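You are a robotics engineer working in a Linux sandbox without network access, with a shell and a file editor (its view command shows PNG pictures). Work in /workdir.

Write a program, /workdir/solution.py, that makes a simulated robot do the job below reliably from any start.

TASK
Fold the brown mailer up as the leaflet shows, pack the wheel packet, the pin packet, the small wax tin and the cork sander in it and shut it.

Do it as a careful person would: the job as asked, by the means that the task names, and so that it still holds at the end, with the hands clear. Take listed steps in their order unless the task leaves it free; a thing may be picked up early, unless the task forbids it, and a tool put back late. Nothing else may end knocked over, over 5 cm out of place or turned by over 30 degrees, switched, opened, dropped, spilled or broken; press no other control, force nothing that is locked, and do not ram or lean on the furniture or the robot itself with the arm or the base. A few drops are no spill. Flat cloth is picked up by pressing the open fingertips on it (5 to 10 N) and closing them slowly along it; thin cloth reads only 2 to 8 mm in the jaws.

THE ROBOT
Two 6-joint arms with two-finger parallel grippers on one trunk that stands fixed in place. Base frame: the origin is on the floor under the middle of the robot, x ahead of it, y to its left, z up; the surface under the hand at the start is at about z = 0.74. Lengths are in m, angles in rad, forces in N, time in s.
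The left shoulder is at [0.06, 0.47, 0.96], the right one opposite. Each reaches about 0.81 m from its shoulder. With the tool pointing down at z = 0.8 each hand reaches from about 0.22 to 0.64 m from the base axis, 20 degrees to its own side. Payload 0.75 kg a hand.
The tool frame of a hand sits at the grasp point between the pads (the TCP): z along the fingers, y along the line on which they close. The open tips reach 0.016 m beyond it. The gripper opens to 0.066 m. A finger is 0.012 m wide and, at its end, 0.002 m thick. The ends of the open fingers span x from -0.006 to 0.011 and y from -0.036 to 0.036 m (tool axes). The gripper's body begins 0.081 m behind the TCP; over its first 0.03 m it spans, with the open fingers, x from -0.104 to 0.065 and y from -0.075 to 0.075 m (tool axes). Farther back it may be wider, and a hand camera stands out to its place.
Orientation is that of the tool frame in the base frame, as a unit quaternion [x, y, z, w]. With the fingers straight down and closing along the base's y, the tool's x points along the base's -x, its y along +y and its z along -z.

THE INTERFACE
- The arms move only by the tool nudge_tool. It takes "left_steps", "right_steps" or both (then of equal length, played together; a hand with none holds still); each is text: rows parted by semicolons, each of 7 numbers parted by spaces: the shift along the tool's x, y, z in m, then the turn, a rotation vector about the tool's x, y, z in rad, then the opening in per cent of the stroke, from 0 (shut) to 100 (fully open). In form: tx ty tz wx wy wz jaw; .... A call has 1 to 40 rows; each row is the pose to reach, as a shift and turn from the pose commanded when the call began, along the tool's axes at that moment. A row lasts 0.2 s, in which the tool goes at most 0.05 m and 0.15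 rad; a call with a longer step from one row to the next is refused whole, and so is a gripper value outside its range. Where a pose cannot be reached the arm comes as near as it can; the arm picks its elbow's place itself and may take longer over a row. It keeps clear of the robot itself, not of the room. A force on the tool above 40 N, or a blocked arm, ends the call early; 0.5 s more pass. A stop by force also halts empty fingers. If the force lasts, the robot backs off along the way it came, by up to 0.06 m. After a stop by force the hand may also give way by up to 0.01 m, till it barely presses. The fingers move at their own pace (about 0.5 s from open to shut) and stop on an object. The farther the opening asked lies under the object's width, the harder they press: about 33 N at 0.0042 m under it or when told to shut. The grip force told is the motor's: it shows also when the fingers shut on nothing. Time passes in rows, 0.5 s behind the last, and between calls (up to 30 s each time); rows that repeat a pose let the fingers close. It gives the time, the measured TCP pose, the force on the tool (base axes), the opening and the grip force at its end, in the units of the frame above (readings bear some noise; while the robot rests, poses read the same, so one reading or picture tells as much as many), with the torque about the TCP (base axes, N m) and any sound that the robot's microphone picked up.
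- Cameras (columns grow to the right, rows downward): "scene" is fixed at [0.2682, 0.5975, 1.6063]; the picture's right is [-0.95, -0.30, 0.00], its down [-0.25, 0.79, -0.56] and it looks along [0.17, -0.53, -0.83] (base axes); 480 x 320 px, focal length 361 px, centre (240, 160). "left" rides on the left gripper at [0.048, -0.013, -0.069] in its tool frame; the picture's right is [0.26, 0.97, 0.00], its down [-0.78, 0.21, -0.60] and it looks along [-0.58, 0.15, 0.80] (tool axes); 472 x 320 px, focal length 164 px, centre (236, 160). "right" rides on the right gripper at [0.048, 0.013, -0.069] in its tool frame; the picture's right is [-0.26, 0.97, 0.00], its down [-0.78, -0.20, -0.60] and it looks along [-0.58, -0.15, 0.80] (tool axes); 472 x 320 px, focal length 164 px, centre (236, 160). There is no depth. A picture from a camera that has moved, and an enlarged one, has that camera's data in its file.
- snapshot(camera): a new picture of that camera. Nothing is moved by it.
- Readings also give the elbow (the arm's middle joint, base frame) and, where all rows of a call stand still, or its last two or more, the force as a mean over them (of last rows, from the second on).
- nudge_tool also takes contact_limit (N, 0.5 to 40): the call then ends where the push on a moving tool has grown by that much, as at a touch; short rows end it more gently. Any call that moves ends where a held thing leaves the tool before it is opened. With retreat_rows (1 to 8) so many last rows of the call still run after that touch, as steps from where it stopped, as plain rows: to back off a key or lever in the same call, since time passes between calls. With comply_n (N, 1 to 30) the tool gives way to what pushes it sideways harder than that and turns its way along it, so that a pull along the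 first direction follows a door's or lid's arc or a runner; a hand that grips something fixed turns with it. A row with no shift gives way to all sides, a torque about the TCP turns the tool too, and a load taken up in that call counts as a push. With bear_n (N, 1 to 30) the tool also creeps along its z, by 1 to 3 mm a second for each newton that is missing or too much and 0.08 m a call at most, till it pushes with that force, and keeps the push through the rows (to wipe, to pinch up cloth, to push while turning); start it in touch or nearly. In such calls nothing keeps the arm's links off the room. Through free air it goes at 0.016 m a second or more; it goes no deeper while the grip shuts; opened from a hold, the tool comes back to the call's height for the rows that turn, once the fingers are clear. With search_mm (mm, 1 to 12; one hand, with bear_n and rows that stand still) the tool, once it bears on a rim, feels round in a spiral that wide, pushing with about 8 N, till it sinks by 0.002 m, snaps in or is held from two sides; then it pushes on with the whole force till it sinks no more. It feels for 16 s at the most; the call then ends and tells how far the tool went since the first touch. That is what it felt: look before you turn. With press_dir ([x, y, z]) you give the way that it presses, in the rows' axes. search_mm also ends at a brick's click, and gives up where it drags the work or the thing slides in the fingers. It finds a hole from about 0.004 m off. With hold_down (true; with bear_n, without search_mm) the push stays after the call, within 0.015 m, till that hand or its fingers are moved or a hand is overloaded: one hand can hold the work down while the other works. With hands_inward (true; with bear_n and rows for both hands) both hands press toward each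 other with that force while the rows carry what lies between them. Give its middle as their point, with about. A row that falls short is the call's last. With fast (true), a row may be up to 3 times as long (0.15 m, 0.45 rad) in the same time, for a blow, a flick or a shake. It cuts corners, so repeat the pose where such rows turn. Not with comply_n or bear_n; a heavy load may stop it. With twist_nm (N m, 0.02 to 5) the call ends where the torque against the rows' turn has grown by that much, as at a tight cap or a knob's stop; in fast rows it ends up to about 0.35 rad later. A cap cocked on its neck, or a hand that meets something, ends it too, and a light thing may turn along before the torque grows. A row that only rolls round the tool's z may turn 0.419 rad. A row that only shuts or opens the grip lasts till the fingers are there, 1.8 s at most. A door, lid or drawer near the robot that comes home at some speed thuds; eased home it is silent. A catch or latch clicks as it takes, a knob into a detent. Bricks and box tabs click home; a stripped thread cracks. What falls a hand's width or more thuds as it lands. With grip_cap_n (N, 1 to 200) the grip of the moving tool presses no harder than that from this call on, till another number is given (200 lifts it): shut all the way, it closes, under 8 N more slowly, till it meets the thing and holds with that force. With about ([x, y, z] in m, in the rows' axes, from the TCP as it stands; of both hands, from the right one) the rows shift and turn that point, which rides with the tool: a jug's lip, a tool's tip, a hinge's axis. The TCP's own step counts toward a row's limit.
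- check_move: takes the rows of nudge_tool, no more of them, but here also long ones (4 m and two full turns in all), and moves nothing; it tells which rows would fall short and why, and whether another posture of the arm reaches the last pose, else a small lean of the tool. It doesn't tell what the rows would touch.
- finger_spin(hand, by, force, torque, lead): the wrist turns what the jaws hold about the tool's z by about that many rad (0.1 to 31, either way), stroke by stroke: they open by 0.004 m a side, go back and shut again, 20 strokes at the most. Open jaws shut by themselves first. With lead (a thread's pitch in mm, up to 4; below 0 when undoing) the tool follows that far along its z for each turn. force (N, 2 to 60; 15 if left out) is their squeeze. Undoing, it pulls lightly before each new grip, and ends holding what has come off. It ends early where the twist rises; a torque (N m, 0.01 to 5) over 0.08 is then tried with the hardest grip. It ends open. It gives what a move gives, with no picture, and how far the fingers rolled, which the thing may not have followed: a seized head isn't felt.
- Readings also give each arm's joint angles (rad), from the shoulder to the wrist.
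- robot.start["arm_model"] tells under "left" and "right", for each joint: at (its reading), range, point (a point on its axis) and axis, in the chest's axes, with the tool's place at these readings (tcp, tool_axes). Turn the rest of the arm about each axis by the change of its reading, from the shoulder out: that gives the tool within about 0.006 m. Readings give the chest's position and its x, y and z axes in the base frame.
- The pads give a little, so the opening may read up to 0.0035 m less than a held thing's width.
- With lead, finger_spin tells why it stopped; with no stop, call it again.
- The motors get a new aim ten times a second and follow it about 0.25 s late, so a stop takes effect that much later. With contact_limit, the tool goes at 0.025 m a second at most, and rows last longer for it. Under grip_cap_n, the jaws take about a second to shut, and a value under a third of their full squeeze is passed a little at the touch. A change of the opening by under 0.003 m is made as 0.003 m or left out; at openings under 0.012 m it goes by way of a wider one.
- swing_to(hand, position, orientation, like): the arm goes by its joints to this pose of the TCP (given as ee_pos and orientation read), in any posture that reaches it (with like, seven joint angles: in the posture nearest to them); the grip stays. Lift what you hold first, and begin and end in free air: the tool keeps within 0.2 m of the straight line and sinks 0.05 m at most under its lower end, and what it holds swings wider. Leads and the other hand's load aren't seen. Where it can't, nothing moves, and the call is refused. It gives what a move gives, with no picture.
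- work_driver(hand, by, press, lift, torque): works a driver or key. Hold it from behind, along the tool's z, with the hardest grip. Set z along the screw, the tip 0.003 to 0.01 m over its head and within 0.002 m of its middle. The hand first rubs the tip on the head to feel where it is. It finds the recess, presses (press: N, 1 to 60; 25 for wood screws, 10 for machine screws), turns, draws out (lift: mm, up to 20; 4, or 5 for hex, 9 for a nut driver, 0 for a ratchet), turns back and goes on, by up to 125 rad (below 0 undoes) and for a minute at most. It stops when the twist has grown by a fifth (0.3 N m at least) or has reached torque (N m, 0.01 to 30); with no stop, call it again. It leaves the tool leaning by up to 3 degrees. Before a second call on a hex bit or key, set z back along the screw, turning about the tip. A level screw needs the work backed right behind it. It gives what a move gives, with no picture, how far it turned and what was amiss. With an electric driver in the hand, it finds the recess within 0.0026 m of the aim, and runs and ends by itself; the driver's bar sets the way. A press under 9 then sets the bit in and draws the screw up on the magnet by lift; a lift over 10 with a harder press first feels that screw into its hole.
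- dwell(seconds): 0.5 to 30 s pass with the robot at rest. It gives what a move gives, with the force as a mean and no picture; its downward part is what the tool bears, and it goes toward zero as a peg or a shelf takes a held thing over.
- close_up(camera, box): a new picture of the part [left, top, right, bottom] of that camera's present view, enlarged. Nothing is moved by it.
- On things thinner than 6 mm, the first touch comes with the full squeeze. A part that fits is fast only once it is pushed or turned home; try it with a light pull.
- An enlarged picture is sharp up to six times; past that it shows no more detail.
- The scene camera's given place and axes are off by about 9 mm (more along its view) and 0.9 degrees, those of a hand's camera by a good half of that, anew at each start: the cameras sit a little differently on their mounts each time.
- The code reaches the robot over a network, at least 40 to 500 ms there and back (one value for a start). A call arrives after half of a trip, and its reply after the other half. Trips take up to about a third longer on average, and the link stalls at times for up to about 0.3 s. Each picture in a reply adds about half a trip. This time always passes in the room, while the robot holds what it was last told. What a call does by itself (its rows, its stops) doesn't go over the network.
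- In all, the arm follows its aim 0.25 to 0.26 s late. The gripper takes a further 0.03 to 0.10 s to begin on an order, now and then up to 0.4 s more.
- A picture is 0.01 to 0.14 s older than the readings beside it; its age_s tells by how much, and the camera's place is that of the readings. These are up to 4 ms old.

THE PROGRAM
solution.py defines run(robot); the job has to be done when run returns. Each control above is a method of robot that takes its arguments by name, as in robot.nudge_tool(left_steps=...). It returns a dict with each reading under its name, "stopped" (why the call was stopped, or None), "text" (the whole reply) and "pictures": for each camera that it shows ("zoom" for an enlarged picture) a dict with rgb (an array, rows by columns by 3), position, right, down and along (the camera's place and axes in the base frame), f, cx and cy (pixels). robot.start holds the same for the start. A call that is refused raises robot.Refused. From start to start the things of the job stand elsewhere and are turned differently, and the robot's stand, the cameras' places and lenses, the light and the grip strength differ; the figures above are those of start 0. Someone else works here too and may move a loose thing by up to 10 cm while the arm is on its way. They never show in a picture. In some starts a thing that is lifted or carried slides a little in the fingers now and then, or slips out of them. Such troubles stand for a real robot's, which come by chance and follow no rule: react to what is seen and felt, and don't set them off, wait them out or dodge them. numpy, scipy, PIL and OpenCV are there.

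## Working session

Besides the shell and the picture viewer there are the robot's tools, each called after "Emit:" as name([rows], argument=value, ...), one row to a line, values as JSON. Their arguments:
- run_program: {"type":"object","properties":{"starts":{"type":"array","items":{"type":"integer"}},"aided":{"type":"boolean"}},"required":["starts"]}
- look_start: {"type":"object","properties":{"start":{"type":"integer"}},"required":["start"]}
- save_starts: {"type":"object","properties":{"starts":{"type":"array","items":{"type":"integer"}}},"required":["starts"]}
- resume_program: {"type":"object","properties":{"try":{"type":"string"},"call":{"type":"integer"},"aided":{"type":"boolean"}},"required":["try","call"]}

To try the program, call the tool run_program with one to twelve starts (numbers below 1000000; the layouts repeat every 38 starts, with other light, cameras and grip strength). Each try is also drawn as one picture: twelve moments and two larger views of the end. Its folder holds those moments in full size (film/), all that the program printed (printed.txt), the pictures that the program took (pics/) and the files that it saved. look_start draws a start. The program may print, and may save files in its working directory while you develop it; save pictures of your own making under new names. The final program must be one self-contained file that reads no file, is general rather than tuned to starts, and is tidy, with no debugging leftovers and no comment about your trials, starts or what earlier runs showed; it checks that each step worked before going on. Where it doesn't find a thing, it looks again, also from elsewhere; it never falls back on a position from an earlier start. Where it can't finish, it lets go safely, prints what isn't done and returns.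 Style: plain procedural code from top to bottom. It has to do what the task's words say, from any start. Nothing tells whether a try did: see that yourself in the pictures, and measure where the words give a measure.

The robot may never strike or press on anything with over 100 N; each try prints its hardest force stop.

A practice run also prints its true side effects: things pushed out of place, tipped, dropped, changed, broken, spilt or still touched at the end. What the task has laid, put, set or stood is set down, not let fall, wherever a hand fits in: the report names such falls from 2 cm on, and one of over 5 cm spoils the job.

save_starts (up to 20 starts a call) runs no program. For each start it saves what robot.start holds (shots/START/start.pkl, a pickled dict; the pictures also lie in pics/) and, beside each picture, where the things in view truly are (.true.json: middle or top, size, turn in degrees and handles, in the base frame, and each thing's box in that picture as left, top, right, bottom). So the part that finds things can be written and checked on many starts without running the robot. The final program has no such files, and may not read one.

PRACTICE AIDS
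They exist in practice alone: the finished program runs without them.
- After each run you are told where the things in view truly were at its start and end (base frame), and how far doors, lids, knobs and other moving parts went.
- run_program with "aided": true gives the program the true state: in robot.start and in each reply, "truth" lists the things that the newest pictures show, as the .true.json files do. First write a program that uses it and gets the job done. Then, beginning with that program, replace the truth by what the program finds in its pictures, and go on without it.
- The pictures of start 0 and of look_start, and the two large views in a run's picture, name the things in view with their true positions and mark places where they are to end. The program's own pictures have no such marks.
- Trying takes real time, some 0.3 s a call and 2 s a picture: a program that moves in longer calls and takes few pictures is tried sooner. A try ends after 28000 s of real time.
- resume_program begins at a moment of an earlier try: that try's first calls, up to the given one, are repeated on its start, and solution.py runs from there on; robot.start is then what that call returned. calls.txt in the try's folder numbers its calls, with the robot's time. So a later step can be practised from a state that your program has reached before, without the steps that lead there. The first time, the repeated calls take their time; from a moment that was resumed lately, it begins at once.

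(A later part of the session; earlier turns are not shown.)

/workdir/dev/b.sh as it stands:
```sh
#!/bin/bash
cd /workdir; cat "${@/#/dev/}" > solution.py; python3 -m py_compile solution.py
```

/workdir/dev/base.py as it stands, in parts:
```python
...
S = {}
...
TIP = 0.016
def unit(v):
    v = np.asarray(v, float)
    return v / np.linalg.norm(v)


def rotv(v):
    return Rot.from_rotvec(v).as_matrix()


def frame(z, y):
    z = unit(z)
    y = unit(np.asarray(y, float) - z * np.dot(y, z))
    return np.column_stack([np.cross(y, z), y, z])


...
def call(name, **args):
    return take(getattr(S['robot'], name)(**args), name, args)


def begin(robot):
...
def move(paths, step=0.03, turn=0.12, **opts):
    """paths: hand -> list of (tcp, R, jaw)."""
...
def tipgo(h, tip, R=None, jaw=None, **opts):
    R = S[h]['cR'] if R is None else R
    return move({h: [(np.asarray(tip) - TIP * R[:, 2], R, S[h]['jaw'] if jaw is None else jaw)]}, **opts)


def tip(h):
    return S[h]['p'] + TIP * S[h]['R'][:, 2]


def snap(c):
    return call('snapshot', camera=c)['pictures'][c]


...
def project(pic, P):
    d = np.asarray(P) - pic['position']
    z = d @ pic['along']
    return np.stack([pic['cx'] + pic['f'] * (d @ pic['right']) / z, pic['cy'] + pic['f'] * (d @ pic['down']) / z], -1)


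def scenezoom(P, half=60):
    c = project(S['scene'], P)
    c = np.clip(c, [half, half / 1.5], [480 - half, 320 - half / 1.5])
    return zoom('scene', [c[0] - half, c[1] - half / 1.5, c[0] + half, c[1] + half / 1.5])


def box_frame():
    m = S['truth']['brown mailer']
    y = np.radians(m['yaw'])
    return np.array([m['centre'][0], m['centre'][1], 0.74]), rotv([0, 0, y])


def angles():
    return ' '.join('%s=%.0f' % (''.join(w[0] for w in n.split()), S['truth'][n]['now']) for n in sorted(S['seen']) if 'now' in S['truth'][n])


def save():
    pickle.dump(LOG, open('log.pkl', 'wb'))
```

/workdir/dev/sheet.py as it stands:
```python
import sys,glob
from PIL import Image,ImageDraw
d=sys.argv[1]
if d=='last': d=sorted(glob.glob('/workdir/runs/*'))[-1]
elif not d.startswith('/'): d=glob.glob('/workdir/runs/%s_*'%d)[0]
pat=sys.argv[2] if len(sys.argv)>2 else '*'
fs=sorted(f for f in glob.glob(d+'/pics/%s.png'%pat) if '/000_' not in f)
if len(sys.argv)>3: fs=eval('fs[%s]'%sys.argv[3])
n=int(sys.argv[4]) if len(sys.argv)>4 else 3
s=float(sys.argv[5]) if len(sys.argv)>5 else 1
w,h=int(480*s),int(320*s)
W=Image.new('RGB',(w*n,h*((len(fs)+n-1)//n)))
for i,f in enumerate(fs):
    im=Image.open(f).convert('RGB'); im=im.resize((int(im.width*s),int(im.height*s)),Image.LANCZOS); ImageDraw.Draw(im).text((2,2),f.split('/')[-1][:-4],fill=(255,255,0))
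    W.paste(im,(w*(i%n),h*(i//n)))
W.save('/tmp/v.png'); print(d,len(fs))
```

Emit:
run_program(starts=[36], aided=true)

```text
start 36: the program ran to its end; ended at 82 s after 73 calls; force stops 0; side effects: none; picture: runs/005_start36/film.png
truly, at the start (base frame, m): brown mailer middle [0.33, 0.13, 0.741], turned -84.0 degrees; wheel packet middle [0.423, -0.206, 0.765], turned -6.0 degrees; brown mailer inside top [0.334, 0.13, 0.743], turned -84.0 degrees; pin packet middle [0.421, -0.278, 0.765], turned 7.0 degrees; small wax tin middle [0.329, -0.206, 0.765], turned -90.0 degrees; cork sander middle [0.329, -0.278, 0.765], turned -12.0 degrees; goods board middle [0.375, -0.24, 0.748], turned -90.0 degrees; brown mailer right outer wall middle [0.343, 0.008, 0.741], turned to -0.0 degrees (shut 90.0, open 0.0); brown mailer right back ear middle [0.426, 0.024, 0.741], turned to 0.0 degrees (shut 90.0, open 0.0); brown mailer back wall middle [0.416, 0.139, 0.741], turned to -0.0 degrees (shut 90.0, open 0.0); brown mailer right wall top middle [0.346, -0.024, 0.741], turned to 0.0 degrees (shut 90.0, open 0.0); brown mailer right front ear middle [0.258, 0.007, 0.741], turned to -0.0 degrees (shut 90.0, open 0.0); brown mailer front wall middle [0.246, 0.121, 0.741], turned to 0.0 degrees (shut 90.0, open 0.0); brown mailer right inner wall middle [0.35, -0.056, 0.741], turned to 0.0 degrees (shut 90.0, open 0.0); brown mailer right lid wing middle [0.51, 0.045, 0.741], turned to 0.0 degrees (shut 90.0, open 0.0); brown mailer lid middle [0.499, 0.147, 0.741], turned to -0.0 degrees (shut 90.0, open 0.0)
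truly, at the end (base frame, m): brown mailer middle [0.33, 0.13, 0.741], turned -84.0 degrees; wheel packet middle [0.423, -0.206, 0.765], turned -6.0 degrees; brown mailer inside top [0.334, 0.13, 0.743], turned -84.0 degrees; pin packet middle [0.421, -0.278, 0.765], turned 7.0 degrees; small wax tin middle [0.329, -0.206, 0.765], turned -90.0 degrees; cork sander middle [0.329, -0.278, 0.765], turned -12.0 degrees; brown mailer left front ear middle [0.235, 0.235, 0.741], turned to -0.0 degrees (shut 90.0, open 0.0); brown mailer left outer wall middle [0.318, 0.252, 0.741], turned to -0.0 degrees (shut 90.0, open 0.0); brown mailer left wall top middle [0.314, 0.284, 0.741], turned to 0.0 degrees (shut 90.0, open 0.0); brown mailer left inner wall middle [0.311, 0.316, 0.741], turned to 0.0 degrees (shut 90.0, open 0.0); brown mailer front wall middle [0.246, 0.121, 0.741], turned to 0.0 degrees (shut 90.0, open 0.0); brown mailer left back ear middle [0.402, 0.253, 0.741], turned to 0.0 degrees (shut 90.0, open 0.0); goods board middle [0.375, -0.24, 0.748], turned -90.0 degrees; brown mailer back wall middle [0.416, 0.139, 0.741], turned to -0.0 degrees (shut 90.0, open 0.0); brown mailer left lid wing middle [0.489, 0.25, 0.741], turned to 0.0 degrees (shut 90.0, open 0.0); brown mailer right front ear middle [0.258, 0.007, 0.741], turned to -0.0 degrees (shut 90.0, open 0.0)
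truly, parts that move: brown mailer right outer wall turns from 90 (shut) to 0 (open) degrees: -0 at the start, -0 to -0 on the way, -0 at the end; brown mailer right back ear turns from 90 (shut) to 0 (open) degrees: 0 at the start, 0 to 0 on the way, 0 at the end; brown mailer back wall turns from 90 (shut) to 0 (open) degrees: -0 at the start, -0 to -0 on the way, -0 at the end; brown mailer right wall top turns from 90 (shut) to 0 (open) degrees: 0 at the start, 0 to 0 on the way, 0 at the end; brown mailer right front ear turns from 90 (shut) to 0 (open) degrees: -0 at the start, -0 to -0 on the way, -0 at the end; brown mailer front wall turns from 90 (shut) to 0 (open) degrees: 0 at the start, 0 to 0 on the way, 0 at the end; brown mailer right inner wall turns from 90 (shut) to 0 (open) degrees: 0 at the start, 0 to 0 on the way, 0 at the end; brown mailer right lid wing turns from 90 (shut) to 0 (open) degrees: 0 at the start, 0 to 0 on the way, 0 at the end
left [ 0.5167 -0.2967 -7.8977] [0.6955 0.6896 0.1919] [ 4.99 -5.86  1.54]
left [ 0.0888 -0.8136  7.1026] [-0.7993 -0.6414  0.0877] [ 0.85 -1.61  2.33]
left [ 2.0888 -2.1136  7.3026] [-0.7993 -0.6414  0.0877] [ 0.85 -0.75  2.14]
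left [-0.6186  0.4779 -5.761 ] [ 0.6204  0.8139 -0.1843] [ 3.49 -4.16 -2.45]
left [ 0.9475  0.2226 -4.2869] [0.3119 0.4441 0.26  ] [ 2.74 -3.12 -2.89]
left [-0.6979  1.5668 -4.6288] [ 0.6132  0.4995 -0.0038] [ 1.37 -1.72 -3.38]
left [-96.3719  78.5703  22.2203] [-11.4694  35.2947  33.6058] [-2.39  3.95  1.79]
left [ -74.8382 -120.2314   22.432 ] [-26.2895   6.5795  25.4263] [ 1.06 -2.11  0.75]
right [ 1.6784 -2.7196 -0.2631] [-0.6367 -0.4567 -0.3146] [ -5.58 -11.79  -3.61]
right [1.8658 1.1115 5.0128] [-0.2157 -0.6999  0.1702] [0.62 1.42 2.81]
right [ 2.042  -0.2007  2.798 ] [-0.274  -0.6074  0.1882] [0.83 1.7  2.28]
right [ 2.1092 -0.6132  1.4804] [-0.3608 -0.5326  0.2989] [0.43 0.8  1.98]
right [  2.1495  -5.9711 -22.0257] [-2.1371  0.3503 -0.1717] [ 3.76  7.44 -1.98]
right [  2.0198  -6.0659 -21.1036] [-2.1495 -0.0218 -0.0525] [ 3.69  7.31 -1.88]
right [-19.9903  12.7148 -19.5164] [-7.8791 -3.2158  8.9521] [ 4.7   4.59 -5.09]
right [   1.1154 -185.7896  -18.3164] [  7.7262 -11.6727   0.2033] [-1.01  0.26 -2.18]
```

```bash
cd /workdir; python3 dev/sheet.py last '*' 0:15
```

```text
/workdir/runs/005_start36 15
```

View /tmp/v.png

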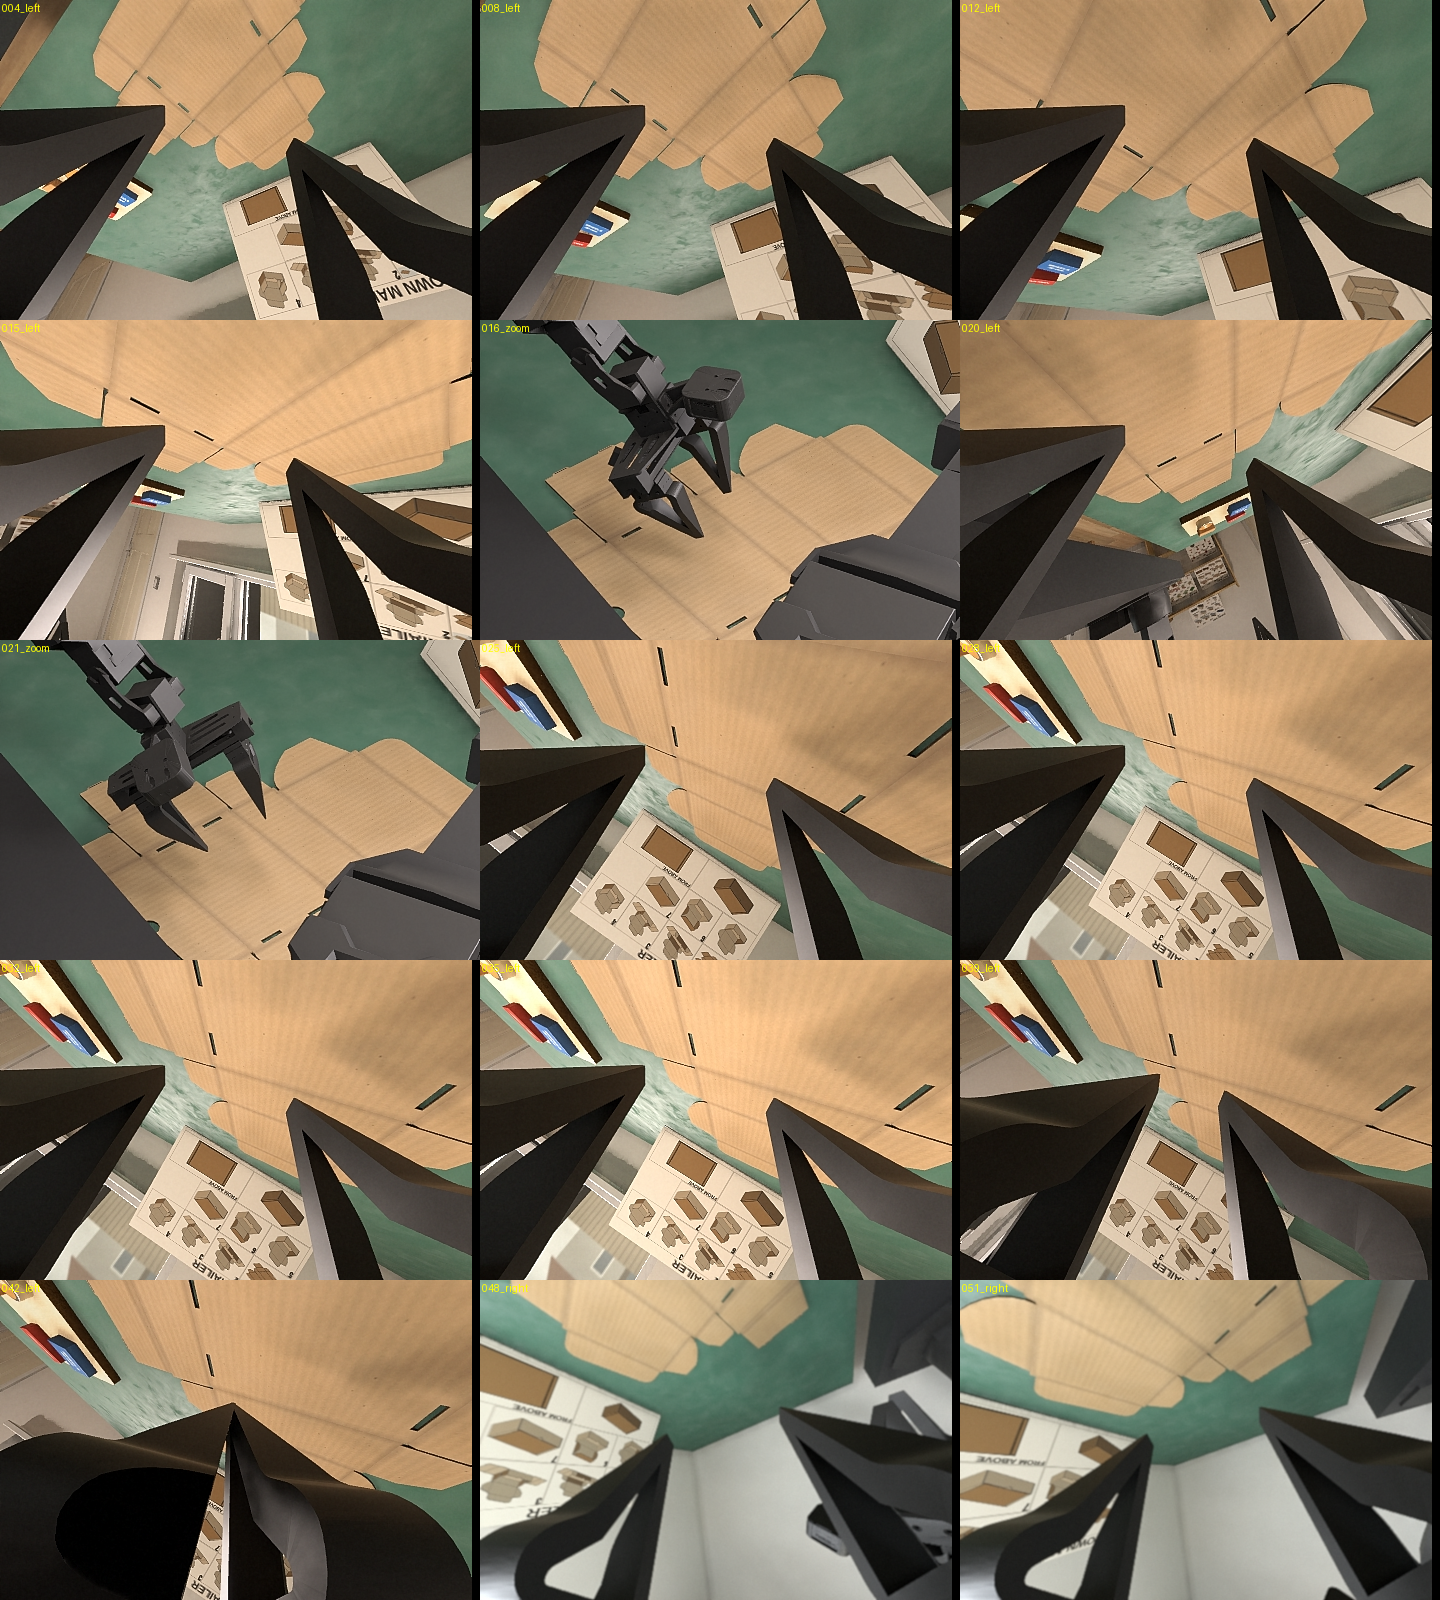

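```bash
cd /workdir; cat > dev/ld.py <<'E'
import pickle,glob,sys
def load(d):
    if d=='last': d=sorted(glob.glob('/workdir/runs/*'))[-1]
    else: d=glob.glob('/workdir/runs/%03d_*'%int(d))[0]
    return pickle.load(open(d+'/log.pkl','rb'))
E
cd dev; python3 - <<'E'
from ld import *
L=load(5)
for i,(n,a,r) in enumerate(L):
    ex=[l for l in r['text'].split('\n') if not l.startswith(('left_','right_','t:','chest','taken')) and 'joints allow' not in l]
    if n=='nudge_tool': print(i,r['t'],r.get('left_joint angles') if 'left_steps' in a else r.get('right_joint angles'),r['stopped'],ex)
E
```

```text
1 1.4 [0.52, -0.047, 0.0, 1.798, 0.0, 1.4, 0.522] None []
2 3.7 [0.86, 0.321, 0.0, 1.342, 0.002, 1.496, 0.003] None []
5 6.7 [0.862, 0.36, 0.0, 1.571, 0.0, 1.194, 0.0] None []
8 9.4 [0.862, 0.469, 0.0, 1.649, 0.0, 1.005, 0.0] None []
11 12.7 [0.86, 0.286, 0.0, 2.192, 0.07, 0.082, -0.075] None []
15 17.0 [0.897, 0.258, 0.0, 2.239, -0.056, 0.052, -0.939] None []
19 22.8 [0.897, 0.257, 0.0, 2.243, 0.042, 0.056, 0.955] None []
22 25.5 [0.894, 0.274, 0.0, 2.206, -0.223, 0.03, 1.098] None ["left hand out of reach, approached as far as the arm can: row 2 (row 2: the arm can't take that pose from this posture; short by 0.012 m and 0.087 rad)"]
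25 27.9 [0.894, 0.274, 0.0, 2.204, -0.286, 0.026, 1.155] None ["left hand out of reach, approached as far as the arm can: row 1 (row 1: the arm can't take that pose from this posture; short by 0.023 m and 0.07 rad)"]
28 30.3 [0.894, 0.274, 0.0, 2.206, -0.29, 0.024, 1.159] None []
31 32.8 [0.894, 0.274, 0.0, 2.208, -0.291, 0.021, 1.161] None []
34 35.4 [0.894, 0.274, 0.0, 2.21, -0.291, 0.028, 1.161] None []
37 39.5 [0.614, -0.335, 0.0, 2.204, 0.443, 1.059, 0.88] None []
38 43.4 [1.122, 0.744, 0.0, 0.735, -0.016, 1.068, 0.007] None []
41 46.4 [1.124, 0.78, 0.0, 0.983, -0.014, 0.777, 0.002] None []
44 49.1 [1.122, 0.866, 0.0, 1.072, -0.014, 0.604, 0.0] None []
47 51.5 [1.122, 0.867, 0.0, 1.073, -0.014, 0.602, 0.0] None []
51 55.8 [1.143, 0.867, 0.0, 1.147, -0.014, 0.565, 1.0] None []
55 61.6 [1.145, 0.864, 0.0, 1.15, -0.016, 0.562, -0.991] None []
58 65.8 [0.965, 0.791, 0.0, 1.513, 0.518, 0.023, -0.698] None ["right hand out of reach, approached as far as the arm can: row 10 (row 10: the arm can't take that pose from this posture; short by 0.011 m and 0.087 rad)"]
61 68.3 [0.965, 0.789, 0.0, 1.515, 0.531, 0.023, -0.709] None ["right hand out of reach, approached as far as the arm can: row 1 (row 1: the arm can't take that pose from this posture; short by 0.025 m and 0.052 rad)"]
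64 70.7 [0.965, 0.789, 0.0, 1.513, 0.531, 0.024, -0.709] None []
67 73.3 [0.965, 0.787, 0.0, 1.511, 0.538, 0.024, -0.714] None []
70 75.8 [0.965, 0.785, 0.0, 1.511, 0.548, 0.024, -0.721] None []
73 82.1 [-0.312, -0.258, 0.0, 2.436, 0.321, 0.841, -0.515] None []
```

```bash
cd /workdir; cat > dev/kin.py <<'E'


SIDE = {'left': 1, 'right': -1}
UPPER, FORE, HAND, BEND = 0.3059, 0.3, 0.2, 0.1974


def shoulder(h):
    return np.array([0.06, 0.47 * SIDE[h], 0.96])


def joints(h, p, R, flip=False):
    """Joint angles (six) for a TCP pose, or None when the wrist is out of reach."""
    w = p - HAND * R[:, 2] - shoulder(h)
    d = np.linalg.norm(w)
    if not 0.1 < d < UPPER + FORE - 0.001:
        return None
    az = np.arctan2(w[1], w[0])
    line = np.arctan2(np.hypot(w[0], w[1]), w[2])
    upper = line - np.arccos((UPPER ** 2 + d * d - FORE ** 2) / (2 * UPPER * d))
    fore = line + np.arccos((FORE ** 2 + d * d - UPPER ** 2) / (2 * FORE * d))
    M = (rotv([0, 0, az]) @ rotv([0, fore, 0])).T @ R
    s = -1 if flip else 1
    roll = np.arctan2(s * M[1, 2], s * M[0, 2])
    pitch = s * np.arccos(np.clip(M[2, 2], -1, 1))
    spin = np.arctan2(s * M[2, 1], -s * M[2, 0])
    k = -SIDE[h]
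    return np.array([k * az, upper - BEND, fore - upper + BEND, k * roll, pitch, k * spin])
E
cd dev; cat base.py kin.py > /tmp/lib.py; python3 - <<'E'
import sys; sys.path.insert(0,'/tmp')
from ld import *
from lib import *
L=load(5)
for i in [1,2,8,37,38,51,73]:
    r=L[i][2]
    for h in ['left','right']:
        if h+'_ee_pos' in r: print(h,joints(h,np.array(r[h+'_ee_pos']),Rot.from_quat(r[h+'_orientation']).as_matrix()),r[h+'_joint angles'])
E
python3 - <<'E'
# rectified top view of the blank from scene close-up
import json,numpy as np,cv2
p=json.load(open('/workdir/runs/003_start0/pics/008_zoom.json'));print(p)
E
```

```text
left [ 0.9476  0.4844  1.0996 -0.0021  1.5709  0.9476] [0.948, 0.487, 0.0, 1.098, -0.002, 1.573, 0.946]
right [ 0.5204 -0.0488  1.799   0.0005  1.4003  0.5223] [0.52, -0.047, 0.0, 1.798, 0.0, 1.4, 0.522]
left [0.8616 0.319  1.3434 0.0013 1.4962 0.0057] [0.86, 0.321, 0.0, 1.342, 0.002, 1.496, 0.003]
right [ 0.5252 -0.0493  1.8009 -0.003   1.4009  0.5237] [0.525, -0.049, 0.0, 1.799, -0.002, 1.401, 0.522]
left [ 0.8624  0.4668  1.6524  0.0007  1.0045 -0.0009] [0.862, 0.469, 0.0, 1.649, 0.0, 1.005, 0.0]
right [ 0.5262 -0.0533  1.8045 -0.003   1.4013  0.5227] [0.525, -0.051, 0.0, 1.803, -0.002, 1.401, 0.522]
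left [ 0.6135 -0.3381  2.2062  0.4418  1.0582  0.8811] [0.614, -0.335, 0.0, 2.204, 0.443, 1.059, 0.88]
right [ 0.5282 -0.0615  1.8062 -0.005   1.4044  0.5251] [0.527, -0.059, 0.0, 1.806, -0.003, 1.403, 0.524]
left [ 0.607  -0.3402  2.2     0.4485  1.0696  0.8805] [0.607, -0.337, 0.0, 2.197, 0.449, 1.072, 0.88]
right [ 1.1217  0.7391  0.7415 -0.0154  1.0648  0.0093] [1.122, 0.744, 0.0, 0.735, -0.016, 1.068, 0.007]
left [ 0.6063 -0.3426  2.196   0.4482  1.0706  0.8794] [0.606, -0.34, 0.0, 2.194, 0.45, 1.07, 0.88]
right [ 1.1436  0.8643  1.1485 -0.015   0.5645  1.0019] [1.143, 0.867, 0.0, 1.147, -0.014, 0.565, 1.0]
left [ 0.6058 -0.3462  2.1942  0.4493  1.0711  0.8821] [0.606, -0.344, 0.0, 2.194, 0.45, 1.07, 0.88]
right [-0.3135 -0.2606  2.4379  0.3223  0.8417 -0.5145] [-0.312, -0.258, 0.0, 2.436, 0.321, 0.841, -0.515]
{'position': [0.2682, 0.5975, 1.6063], 'right': [-0.9524, -0.3048, 0.0], 'down': [-0.2523, 0.7884, -0.5611], 'along': [0.171, -0.5344, -0.8278], 'f': 721.2, 'cx': 210.0, 'cy': 60.0, 'age_s': 0.03}
```

```bash
cd /workdir; cat > /tmp/a.py <<'E'
import sys; sys.path.insert(0,'/tmp')
from lib import *
ims=[]
for s in [0,4,7,17,8,30]:
    d=pickle.load(open(f'/workdir/shots/{s}/start.pkl','rb')); p=d['pictures']['scene']
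    im=cv2.resize(p['rgb'],None,fx=1.5,fy=1.5,interpolation=cv2.INTER_CUBIC); im=(255*(im/255.)**.6).astype(np.uint8)
    for X,Z,col in [(0.15,0.88,(255,0,0)),(0.17,0.88,(255,255,0)),(0.15,0.74,(0,255,255))]:
        for y in np.arange(-.6,.61,.05):
            q=project(p,[X,y,Z])*1.5; cv2.circle(im,(int(q[0]),int(q[1])),2,col,-1)
    ims.append(im)
cv2.imwrite('/tmp/v.png',np.vstack([np.hstack(ims[i:i+2]) for i in (0,2,4)])[...,::-1])
E
python3 /tmp/a.py
```

```text
(no output)
```

View /tmp/v.png

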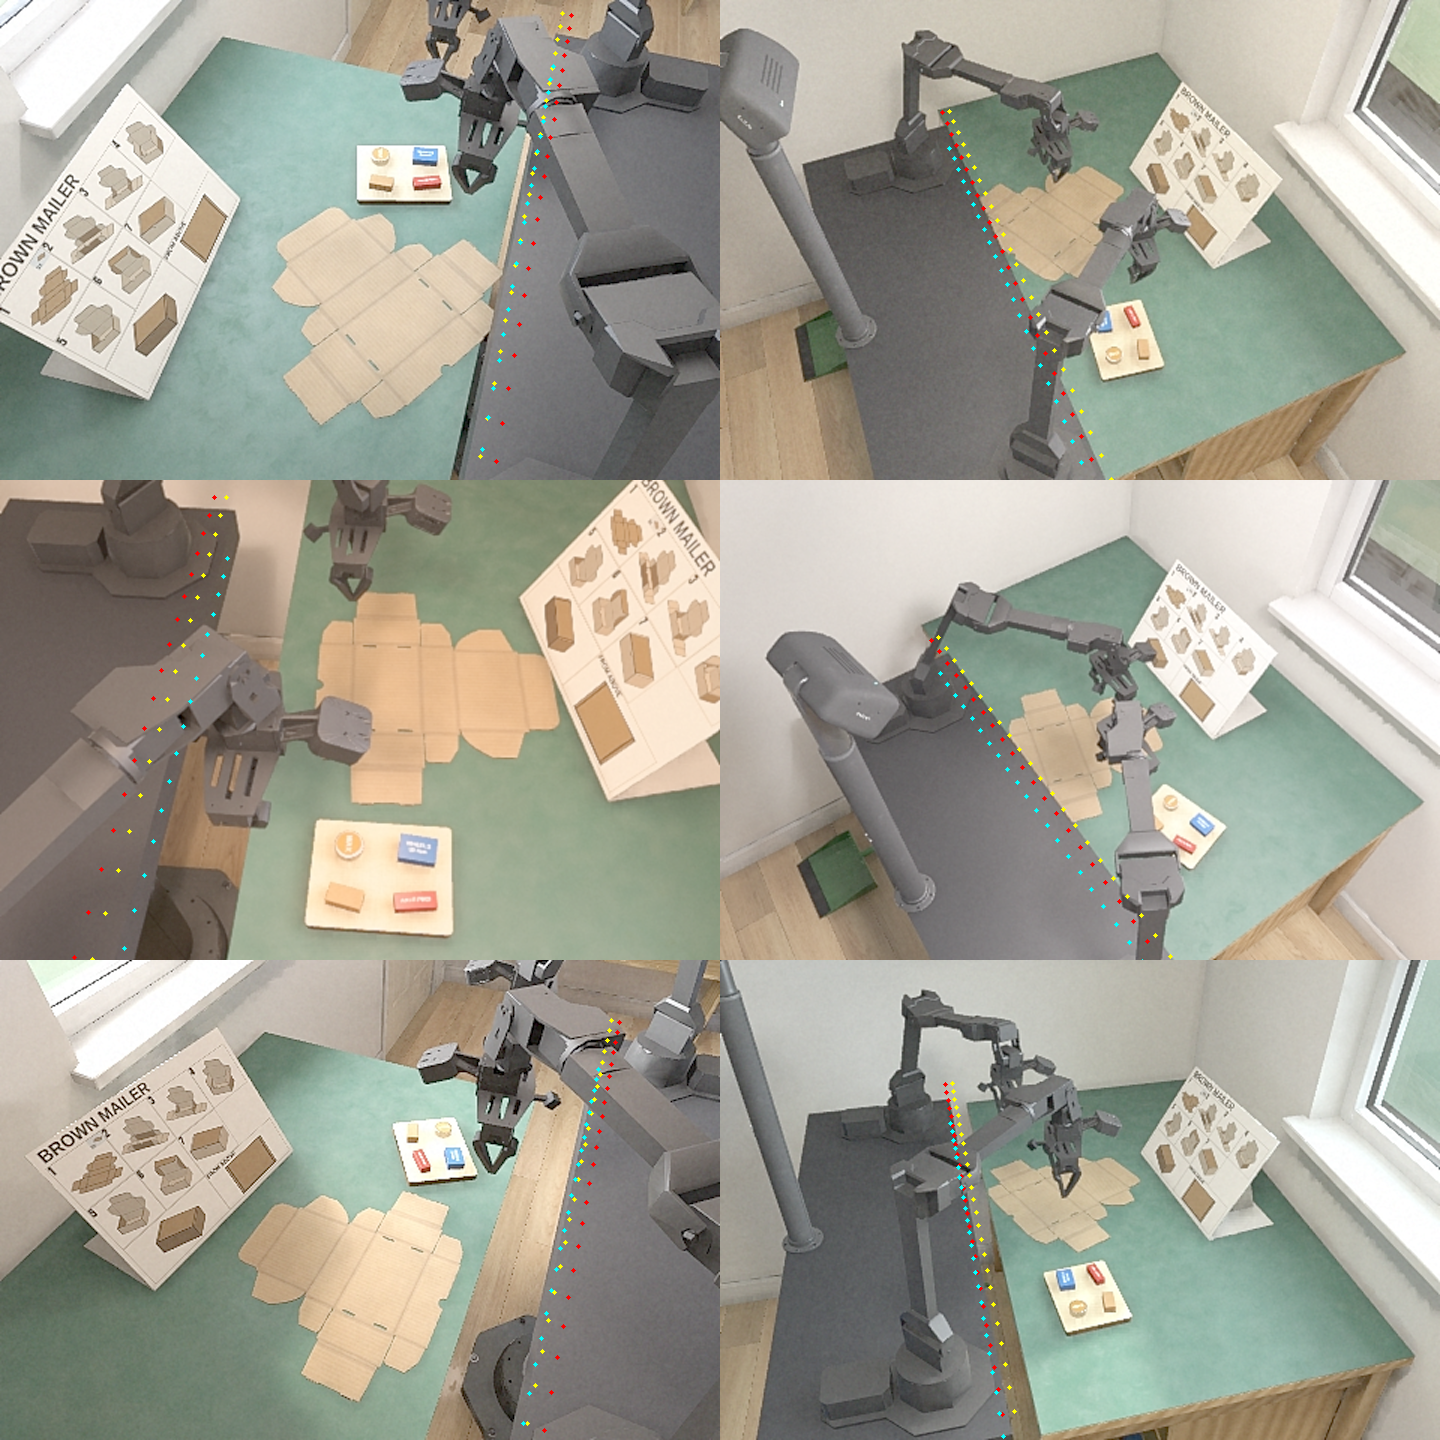

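```bash
cd /workdir
cat > dev/exph.py <<'E'


def W(u,v,z):
    return S['c']+S['B']@np.array([u,v,z])/1000
def D(u,v,z):
    return S['B']@np.array([u,v,z],float)
def loc(h):
    return np.round(S['B'].T@(tip(h)-S['c'])*1000,1)
def tl(d,t):
    """tool z tilted by t deg from straight down toward horizontal box direction d"""
    t=np.radians(t); return D(d[0],d[1],0)*np.sin(t)-np.array([0,0,np.cos(t)])
def best(h,p,z,y):
    c=[]
    for s in (1,-1):
        R=frame(z,s*np.asarray(y)); q=joints(h,p,R)
        if q is not None: c.append((abs(q[5]),s,R))
    return min(c)[2]
def rep(tag,h='left'):
    m=S['truth']['brown mailer']
    print(tag,'t%.0f'%S['t'],loc(h),np.round(S['B'].T@S[h]['f'],1),'|',np.round(S['B'].T@(np.array(m['centre'])-S['c'])*1000),m['yaw'],m['tilt'],angles())
def setup(robot):
    begin(robot)
    S['scene']=snap('scene') if 'scene' not in robot.start['pictures'] else robot.start['pictures']['scene']
    S['c'],S['B']=box_frame()
def touch(h,depth=0.03,lim=4,d=(0,0,-1)):
    r=tipgo(h,S[h]['cp']+TIP*S[h]['cR'][:,2]+depth*np.asarray(d),step=0.004,contact_limit=lim)
    return r
def path(h,pts,**o):
    return move({h:[(np.asarray(p)-TIP*R[:,2],R,j) for p,R,j in pts]},**o)
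def radial(h,P,t):
    d=P-shoulder(h); d[2]=0; d=unit(d); t=np.radians(t)
    return frame(d*np.sin(t)-np.array([0,0,np.cos(t)]),np.cross([0,0,1],d))
E
cat > dev/exp.py <<'E'
def run(robot):
    setup(robot)
    try:
        P=W(60,0,3); R=radial('right',P,30)
        tipgo('left',W(-230,0,150),best('left',W(-230,0,150),tl((1,0),0),D(1,0,0)),0)
        tipgo('right',P+[0,0,.15],R,0); tipgo('right',P+[0,0,.035],R,0)
        touch('right',0.05); rep('hold','right')
        tipgo('right',tip('right')+[0,0,-.008]); rep('hold','right')
        R=best('left',W(-230,0,0),tl((1,0),35),D(1,0,0))
        tipgo('left',W(-230,0,25),R,0); touch('left',0.04); rep('touch')
        z0=loc('left')[2]
        snap('left')
        tipgo('left',W(-205,0,z0-1),step=.004); rep('push'); snap('left')
        tipgo('left',W(-203,0,z0+12),step=.003); rep('lift'); snap('left'); scenezoom(W(-100,0,30))
        tipgo('left',W(-140,0,z0+12),step=.01); rep('under'); scenezoom(W(-100,0,30))
        for a in (45,70,90,110,130):
            r=45; t=np.radians(a)
            tipgo('left',W(-93.3-r*np.cos(t)-3*np.sin(t),0,z0+r*np.sin(t)-3*np.cos(t)),best('left',W(-100,0,0),tl((1,0),max(45,a-20) if a<70 else 55),D(1,0,0)) ,step=.006); rep('arc%d'%a)
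            scenezoom(W(-100,0,30))
            p=tip('left'); cp=S['left']['cp']+TIP*S['left']['cR'][:,2]
            tipgo('left',W(-150,0,25),step=.01); rep(' back'); call('dwell',seconds=3); rep(' back')
        scenezoom(W(-100,0,30))
    finally:
        save()
E
dev/b.sh base.py kin.py exph.py exp.py
```

```text
(no output)
```

Emit:
run_program(starts=[36], aided=true)

```text
start 36: the program ran to its end; ended at 67 s after 36 calls; force stops 0; side effects: none; picture: runs/006_start36/film.png
truly, at the start (base frame, m): brown mailer middle [0.33, 0.13, 0.741], turned -84.0 degrees; wheel packet middle [0.423, -0.206, 0.765], turned -6.0 degrees; brown mailer inside top [0.334, 0.13, 0.743], turned -84.0 degrees; pin packet middle [0.421, -0.278, 0.765], turned 7.0 degrees; small wax tin middle [0.329, -0.206, 0.765], turned -90.0 degrees; cork sander middle [0.329, -0.278, 0.765], turned -12.0 degrees; goods board middle [0.375, -0.24, 0.748], turned -90.0 degrees; brown mailer right outer wall middle [0.343, 0.008, 0.741], turned to -0.0 degrees (shut 90.0, open 0.0); brown mailer right back ear middle [0.426, 0.024, 0.741], turned to 0.0 degrees (shut 90.0, open 0.0); brown mailer back wall middle [0.416, 0.139, 0.741], turned to -0.0 degrees (shut 90.0, open 0.0); brown mailer right wall top middle [0.346, -0.024, 0.741], turned to 0.0 degrees (shut 90.0, open 0.0); brown mailer right front ear middle [0.258, 0.007, 0.741], turned to -0.0 degrees (shut 90.0, open 0.0); brown mailer front wall middle [0.246, 0.121, 0.741], turned to 0.0 degrees (shut 90.0, open 0.0); brown mailer right inner wall middle [0.35, -0.056, 0.741], turned to 0.0 degrees (shut 90.0, open 0.0); brown mailer right lid wing middle [0.51, 0.045, 0.741], turned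 to 0.0 degrees (shut 90.0, open 0.0); brown mailer lid middle [0.499, 0.147, 0.741], turned to -0.0 degrees (shut 90.0, open 0.0)
truly, at the end (base frame, m): brown mailer middle [0.334, 0.12, 0.742], turned -83.0 degrees; wheel packet middle [0.423, -0.206, 0.765], turned -6.0 degrees; brown mailer inside top [0.338, 0.121, 0.743], turned -83.0 degrees; pin packet middle [0.421, -0.278, 0.765], turned 7.0 degrees; small wax tin middle [0.329, -0.206, 0.765], turned -90.0 degrees; cork sander middle [0.329, -0.278, 0.765], turned -12.0 degrees; brown mailer left wall top middle [0.315, 0.274, 0.742], turned to 0.0 degrees (shut 90.0, open 0.0); brown mailer left inner wall middle [0.312, 0.305, 0.742], turned to -0.0 degrees (shut 90.0, open 0.0); brown mailer left outer wall middle [0.319, 0.242, 0.742], turned to 0.0 degrees (shut 90.0, open 0.0); brown mailer right outer wall middle [0.348, -0.002, 0.742], turned to 0.0 degrees (shut 90.0, open 0.0); brown mailer left front ear middle [0.237, 0.224, 0.742], turned to 0.0 degrees (shut 90.0, open 0.0); brown mailer right wall top middle [0.352, -0.034, 0.742], turned to -0.0 degrees (shut 90.0, open 0.0); brown mailer right front ear middle [0.264, -0.004, 0.742], turned to 0.0 degrees (shut 90.0, open 0.0); brown mailer right back ear middle [0.431, 0.016, 0.742], turned to 0.0 degrees (shut 90.0, open 0.0); brown mailer front wall middle [0.249, 0.11, 0.742], turned to 0.0 degrees (shut 90.0, open 0.0); brown mailer back wall middle [0.419, 0.13, 0.742], turned to -0.0 degrees (shut 90.0, open 0.0)
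truly, parts that move: brown mailer right outer wall turns from 90 (shut) to 0 (open) degrees: -0 at the start, -0 to -0 on the way, 0 at the end; brown mailer right back ear turns from 90 (shut) to 0 (open) degrees: 0 at the start, 0 to 0 on the way, 0 at the end; brown mailer back wall turns from 90 (shut) to 0 (open) degrees: -0 at the start, -0 to -0 on the way, -0 at the end; brown mailer right wall top turns from 90 (shut) to 0 (open) degrees: 0 at the start, 0 to 0 on the way, -0 at the end; brown mailer right front ear turns from 90 (shut) to 0 (open) degrees: -0 at the start, -0 to -0 on the way, 0 at the end; brown mailer front wall turns from 90 (shut) to 0 (open) degrees: 0 at the start, 0 to 0 on the way, 0 at the end; brown mailer right inner wall turns from 90 (shut) to 0 (open) degrees: 0 at the start, 0 to 0 on the way, -0 at the end; brown mailer right lid wing turns from 90 (shut) to 0 (open) degrees: 0 at the start, 0 to 0 on the way, 0 at the end
4.6] [1.3 0.4 2.4] | [0. 1. 2.] -84.0 0 bw=-0 fw=0 liw=-0 low=0 lwt=-0 rbe=0 rfe=0 riw=-0 row=0 rwt=-0
push t19 [-206.5   -1.8    5.6] [-1.7 -2.7  1.7] | [10.  3.  2.] -83.0 0 bw=-0 fw=0 lfe=0 liw=-0 low=-0 lwt=0 rbe=0 rfe=0 row=0 rwt=-0
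lift t21 [-206.    -3.    12.3] [-0.6 -0.6 -3.3] | [10.  3.  2.] -83.0 0 bw=-0 fw=0 lfe=0 liw=-0 low=0 lwt=-0 rbe=0 rfe=0 row=0 rwt=-0
under t23 [-143.2   -1.9   17.1] [-2.4 -3.2  2. ] | [10.  3.  2.] -83.0 0 bw=-0 fw=0 lfe=0 liw=-0 low=0 lwt=-0 rbe=0 rfe=0 row=0 rwt=-0
arc45 t25 [-128.     4.1   36.5] [1.1 1.7 2.3] | [10.  3.  2.] -83.0 0 bw=-0 fw=0 lfe=0 liw=-0 low=0 lwt=-0 rbe=0 rfe=0 row=0 rwt=-0
 back t27 [-149.4    4.8   27.7] [1.7 1.8 1.8] | [10.  3.  2.] -83.0 0 bw=-0 fw=0 lfe=0 liw=-0 low=0 lwt=-0 rbe=0 rfe=0 row=0 rwt=-0
 back t30 [-150.1    3.4   27.4] [1.  1.1 1.6] | [10.  3.  2.] -83.0 0 bw=-0 fw=0 lfe=0 liw=-0 low=0 lwt=-0 rbe=0 rfe=0 row=0 rwt=-0
arc70 t32 [-114.4   -1.    46.4] [-1.  -3.2  3.7] | [10.  3.  2.] -83.0 0 bw=-0 fw=0 lfe=0 liw=-0 low=0 lwt=0 rbe=0 rfe=0 row=0 rwt=-0
 back t34 [-149.1    4.2   27.5] [0.8 2.1 1.2] | [10.  3.  2.] -83.0 0 bw=-0 fw=0 lfe=0 liw=-0 low=0 lwt=0 rbe=0 rfe=0 row=0 rwt=-0
 back t38 [-150.     2.9   26.4] [1.  1.7 1.6] | [10.  3.  2.] -83.0 0 bw=-0 fw=0 lfe=0 liw=-0 low=0 lwt=0 rbe=0 rfe=0 row=0 rwt=-0
arc90 t41 [-100.8   -6.7   42.8] [-1.  -1.8 -3.6] | [10.  3.  2.] -83.0 0 bw=-0 fw=0 lfe=0 liw=-0 low=0 lwt=0 rbe=0 rfe=0 row=0 rwt=-0
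 back t43 [-150.3    5.8   27.4] [1.3 3.1 1.4] | [10.  3.  2.] -83.0 0 bw=-0 fw=0 lfe=0 liw=-0 low=0 lwt=0 rbe=0 rfe=0 row=0 rwt=-0
 back t47 [-150.8    4.4   26.9] [0.8 1.6 1.7] | [10.  3.  2.] -83.0 0 bw=-0 fw=0 lfe=0 liw=-0 low=0 lwt=0 rbe=0 rfe=0 row=0 rwt=-0
arc110 t50 [-85.9  -5.6  39.3] [-0.3 -2.4 -4.4] | [10.  3.  2.] -83.0 0 bw=-0 fw=0 lfe=0 liw=-0 low=0 lwt=0 rbe=0 rfe=0 row=0 rwt=-0
 back t52 [-149.6    4.6   26.8] [0.8 1.4 1.7] | [10.  3.  2.] -83.0 0 bw=-0 fw=0 lfe=0 liw=-0 low=0 lwt=0 rbe=0 rfe=0 row=0 rwt=-0
 back t56 [-149.9    3.5   26.4] [0.9 1.4 1.5] | [10.  3.  2.] -83.0 0 bw=-0 fw=0 lfe=0 liw=-0 low=0 lwt=0 rbe=0 rfe=0 row=0 rwt=-0
arc130 t60 [-72.7  -6.2  32.4] [-1.7 -2.1 -3.3] | [10.  3.  2.] -83.0 0 bw=-0 fw=0 lfe=0 liw=-0 low=0 lwt=0 rbe=0 rfe=0 row=0 rwt=-0
 back t63 [-150.7    6.4   28. ] [1.  2.  0.3] | [10.  3.  2.] -83.0 0 bw=-0 fw=0 lfe=0 liw=-0 low=0 lwt=0 rbe=0 rfe=0 row=0 rwt=-0
 back t66 [-151.3    5.2   27.6] [1.  1.7 1.7] | [10.  3.  2.] -83.0 0 bw=-0 fw=0 lfe=0 liw=-0 low=0 lwt=0 rbe=0 rfe=0 row=0 rwt=-0
```

```bash
cd /workdir; python3 dev/sheet.py last '*' 0:12
```

```text
/workdir/runs/006_start36 11
```

View /tmp/v.png

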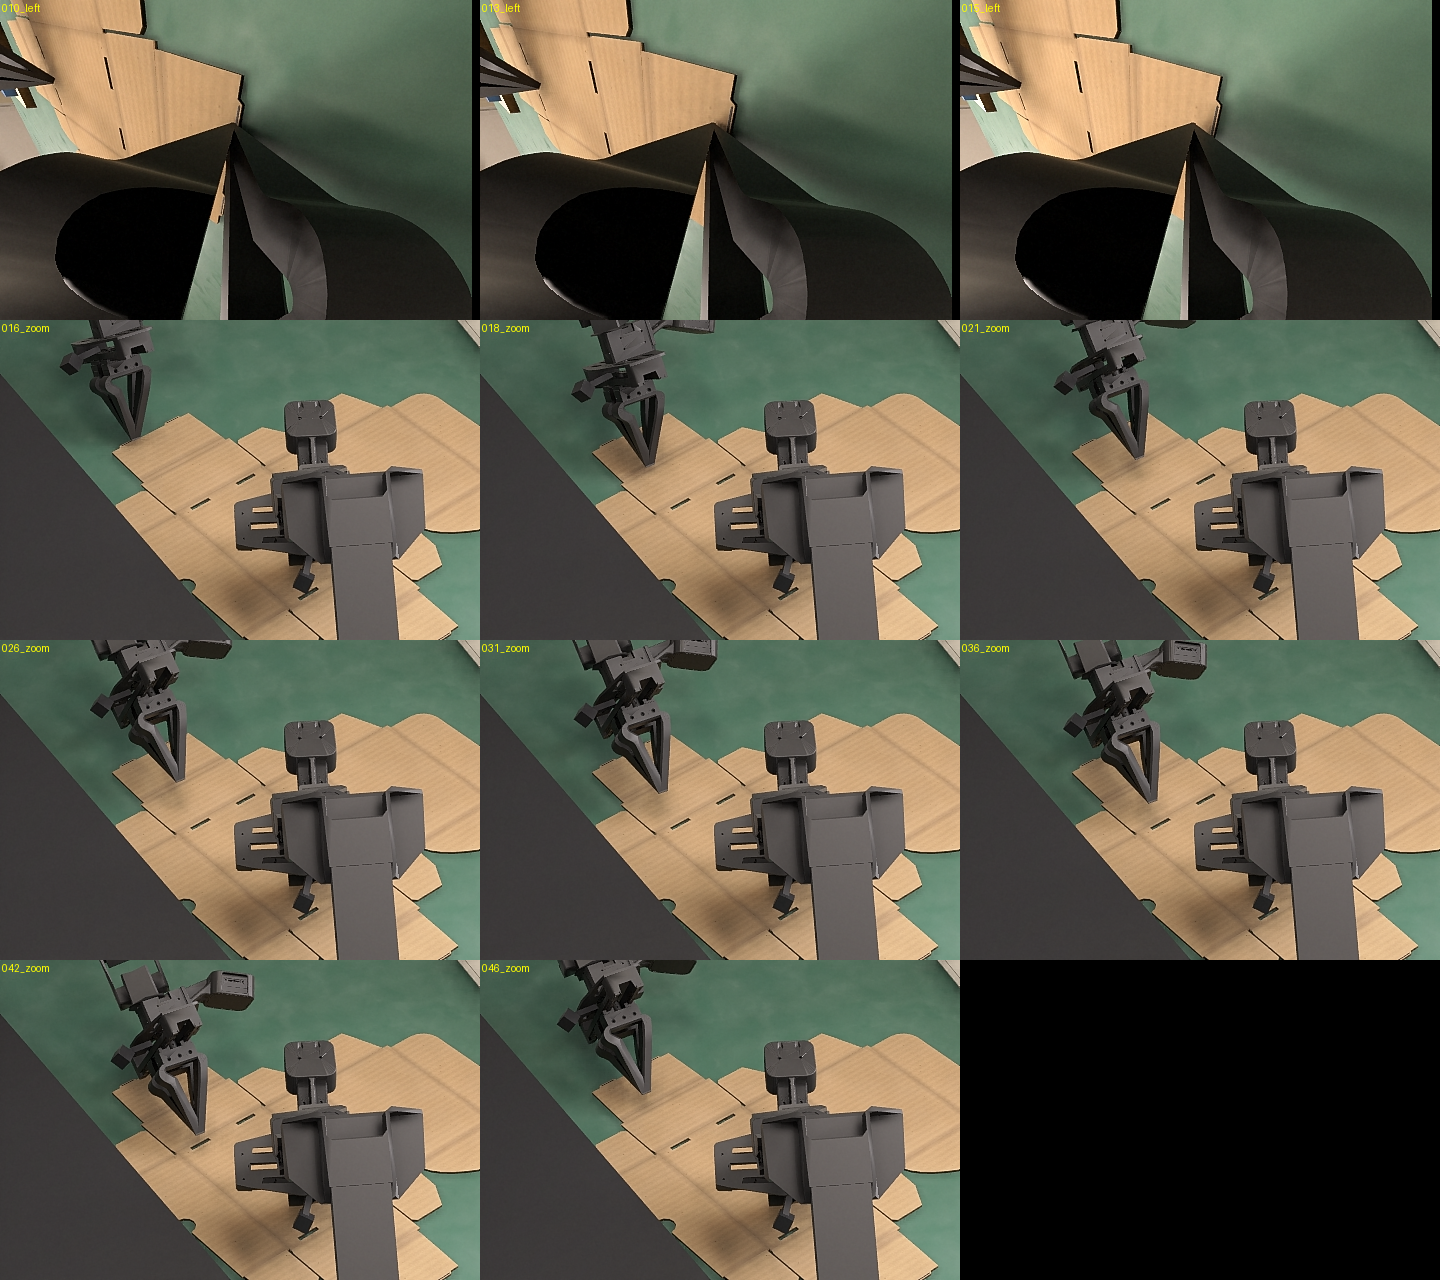

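```bash
cd /workdir; head -8 runs/006_start36/printed.txt | cut -c1-130; cd dev; python3 - <<'E'
from ld import *
L=load(6)
for i,(n,a,r) in enumerate(L[:12]):
    ex=[l for l in r['text'].split('\n') if not l.startswith(('left_','right_','t:','chest','taken')) and 'joints allow' not in l]
    if n=='nudge_tool':
        h='left' if 'left_steps' in a else 'right'
        print(i,h,r['t'],r[h+'_ee_pos'],r[h+'_ft_force'],ex)
E
```

```text
  stop: stopped in row 12 (right hand): the force on the tool changed by as much as was asked; the commanded pose now 
hold t11 [60.5  3.8  6.7] [ 0.7 -0.8  0.9] | [0. 1. 1.] -84.0 0 bw=-0 fw=0 liw=-0 lwt=-0 rbe=0 rfe=0 riw=-0 rlw=0 row=0 rwt=-0
hold t12 [60.2  3.9  6.8] [ 7.2 -4.4  3.7] | [0. 1. 1.] -84.0 0 bw=-0 fw=0 liw=-0 lwt=-0 rbe=0 rfe=0 riw=-0 rlw=0 row=0 rwt=-0
  stop: stopped in row 8 (left hand): the force on the tool changed by as much as was asked; the commanded pose now li
touch t16 [-224.9   -2.1    4.6] [1.3 0.4 2.4] | [0. 1. 2.] -84.0 0 bw=-0 fw=0 liw=-0 low=0 lwt=-0 rbe=0 rfe=0 riw=-0 row=0 rwt=-0
push t19 [-206.5   -1.8    5.6] [-1.7 -2.7  1.7] | [10.  3.  2.] -83.0 0 bw=-0 fw=0 lfe=0 liw=-0 low=-0 lwt=0 rbe=0 rfe=0 row=0 rw
lift t21 [-206.    -3.    12.3] [-0.6 -0.6 -3.3] | [10.  3.  2.] -83.0 0 bw=-0 fw=0 lfe=0 liw=-0 low=0 lwt=-0 rbe=0 rfe=0 row=0 rw
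under t23 [-143.2   -1.9   17.1] [-2.4 -3.2  2. ] | [10.  3.  2.] -83.0 0 bw=-0 fw=0 lfe=0 liw=-0 low=0 lwt=-0 rbe=0 rfe=0 row=0 r
1 left 2.9 [0.306, 0.356, 0.9057] [4.6, -2.7, -0.4] []
2 right 6.8 [0.3342, 0.0566, 0.9059] [-3.8, -7.1, -0.4] []
3 right 8.3 [0.3368, 0.0641, 0.7967] [0.8, 2.4, 1.9] []
4 right 11.3 [0.3363, 0.0631, 0.7605] [-0.7, -0.8, 0.9] ["stopped in row 12 (right hand): the force on the tool changed by as much as was asked; the commanded pose now lies on the row's line, as far along as the tool got"]
5 right 12.2 [0.3363, 0.0634, 0.7606] [-3.6, -7.6, 3.7] []
6 left 14.1 [0.308, 0.364, 0.7819] [1.7, -0.2, 0.1] []
7 left 16.4 [0.3035, 0.3628, 0.7576] [0.5, -1.3, 2.4] ["stopped in row 8 (left hand): the force on the tool changed by as much as was asked; the commanded pose now lies on the row's line, as far along as the tool got"]
9 left 18.6 [0.3058, 0.3445, 0.7586] [-2.9, 1.4, 1.7] []
11 left 20.6 [0.3049, 0.3438, 0.7654] [-0.7, 0.5, -3.3] []
```

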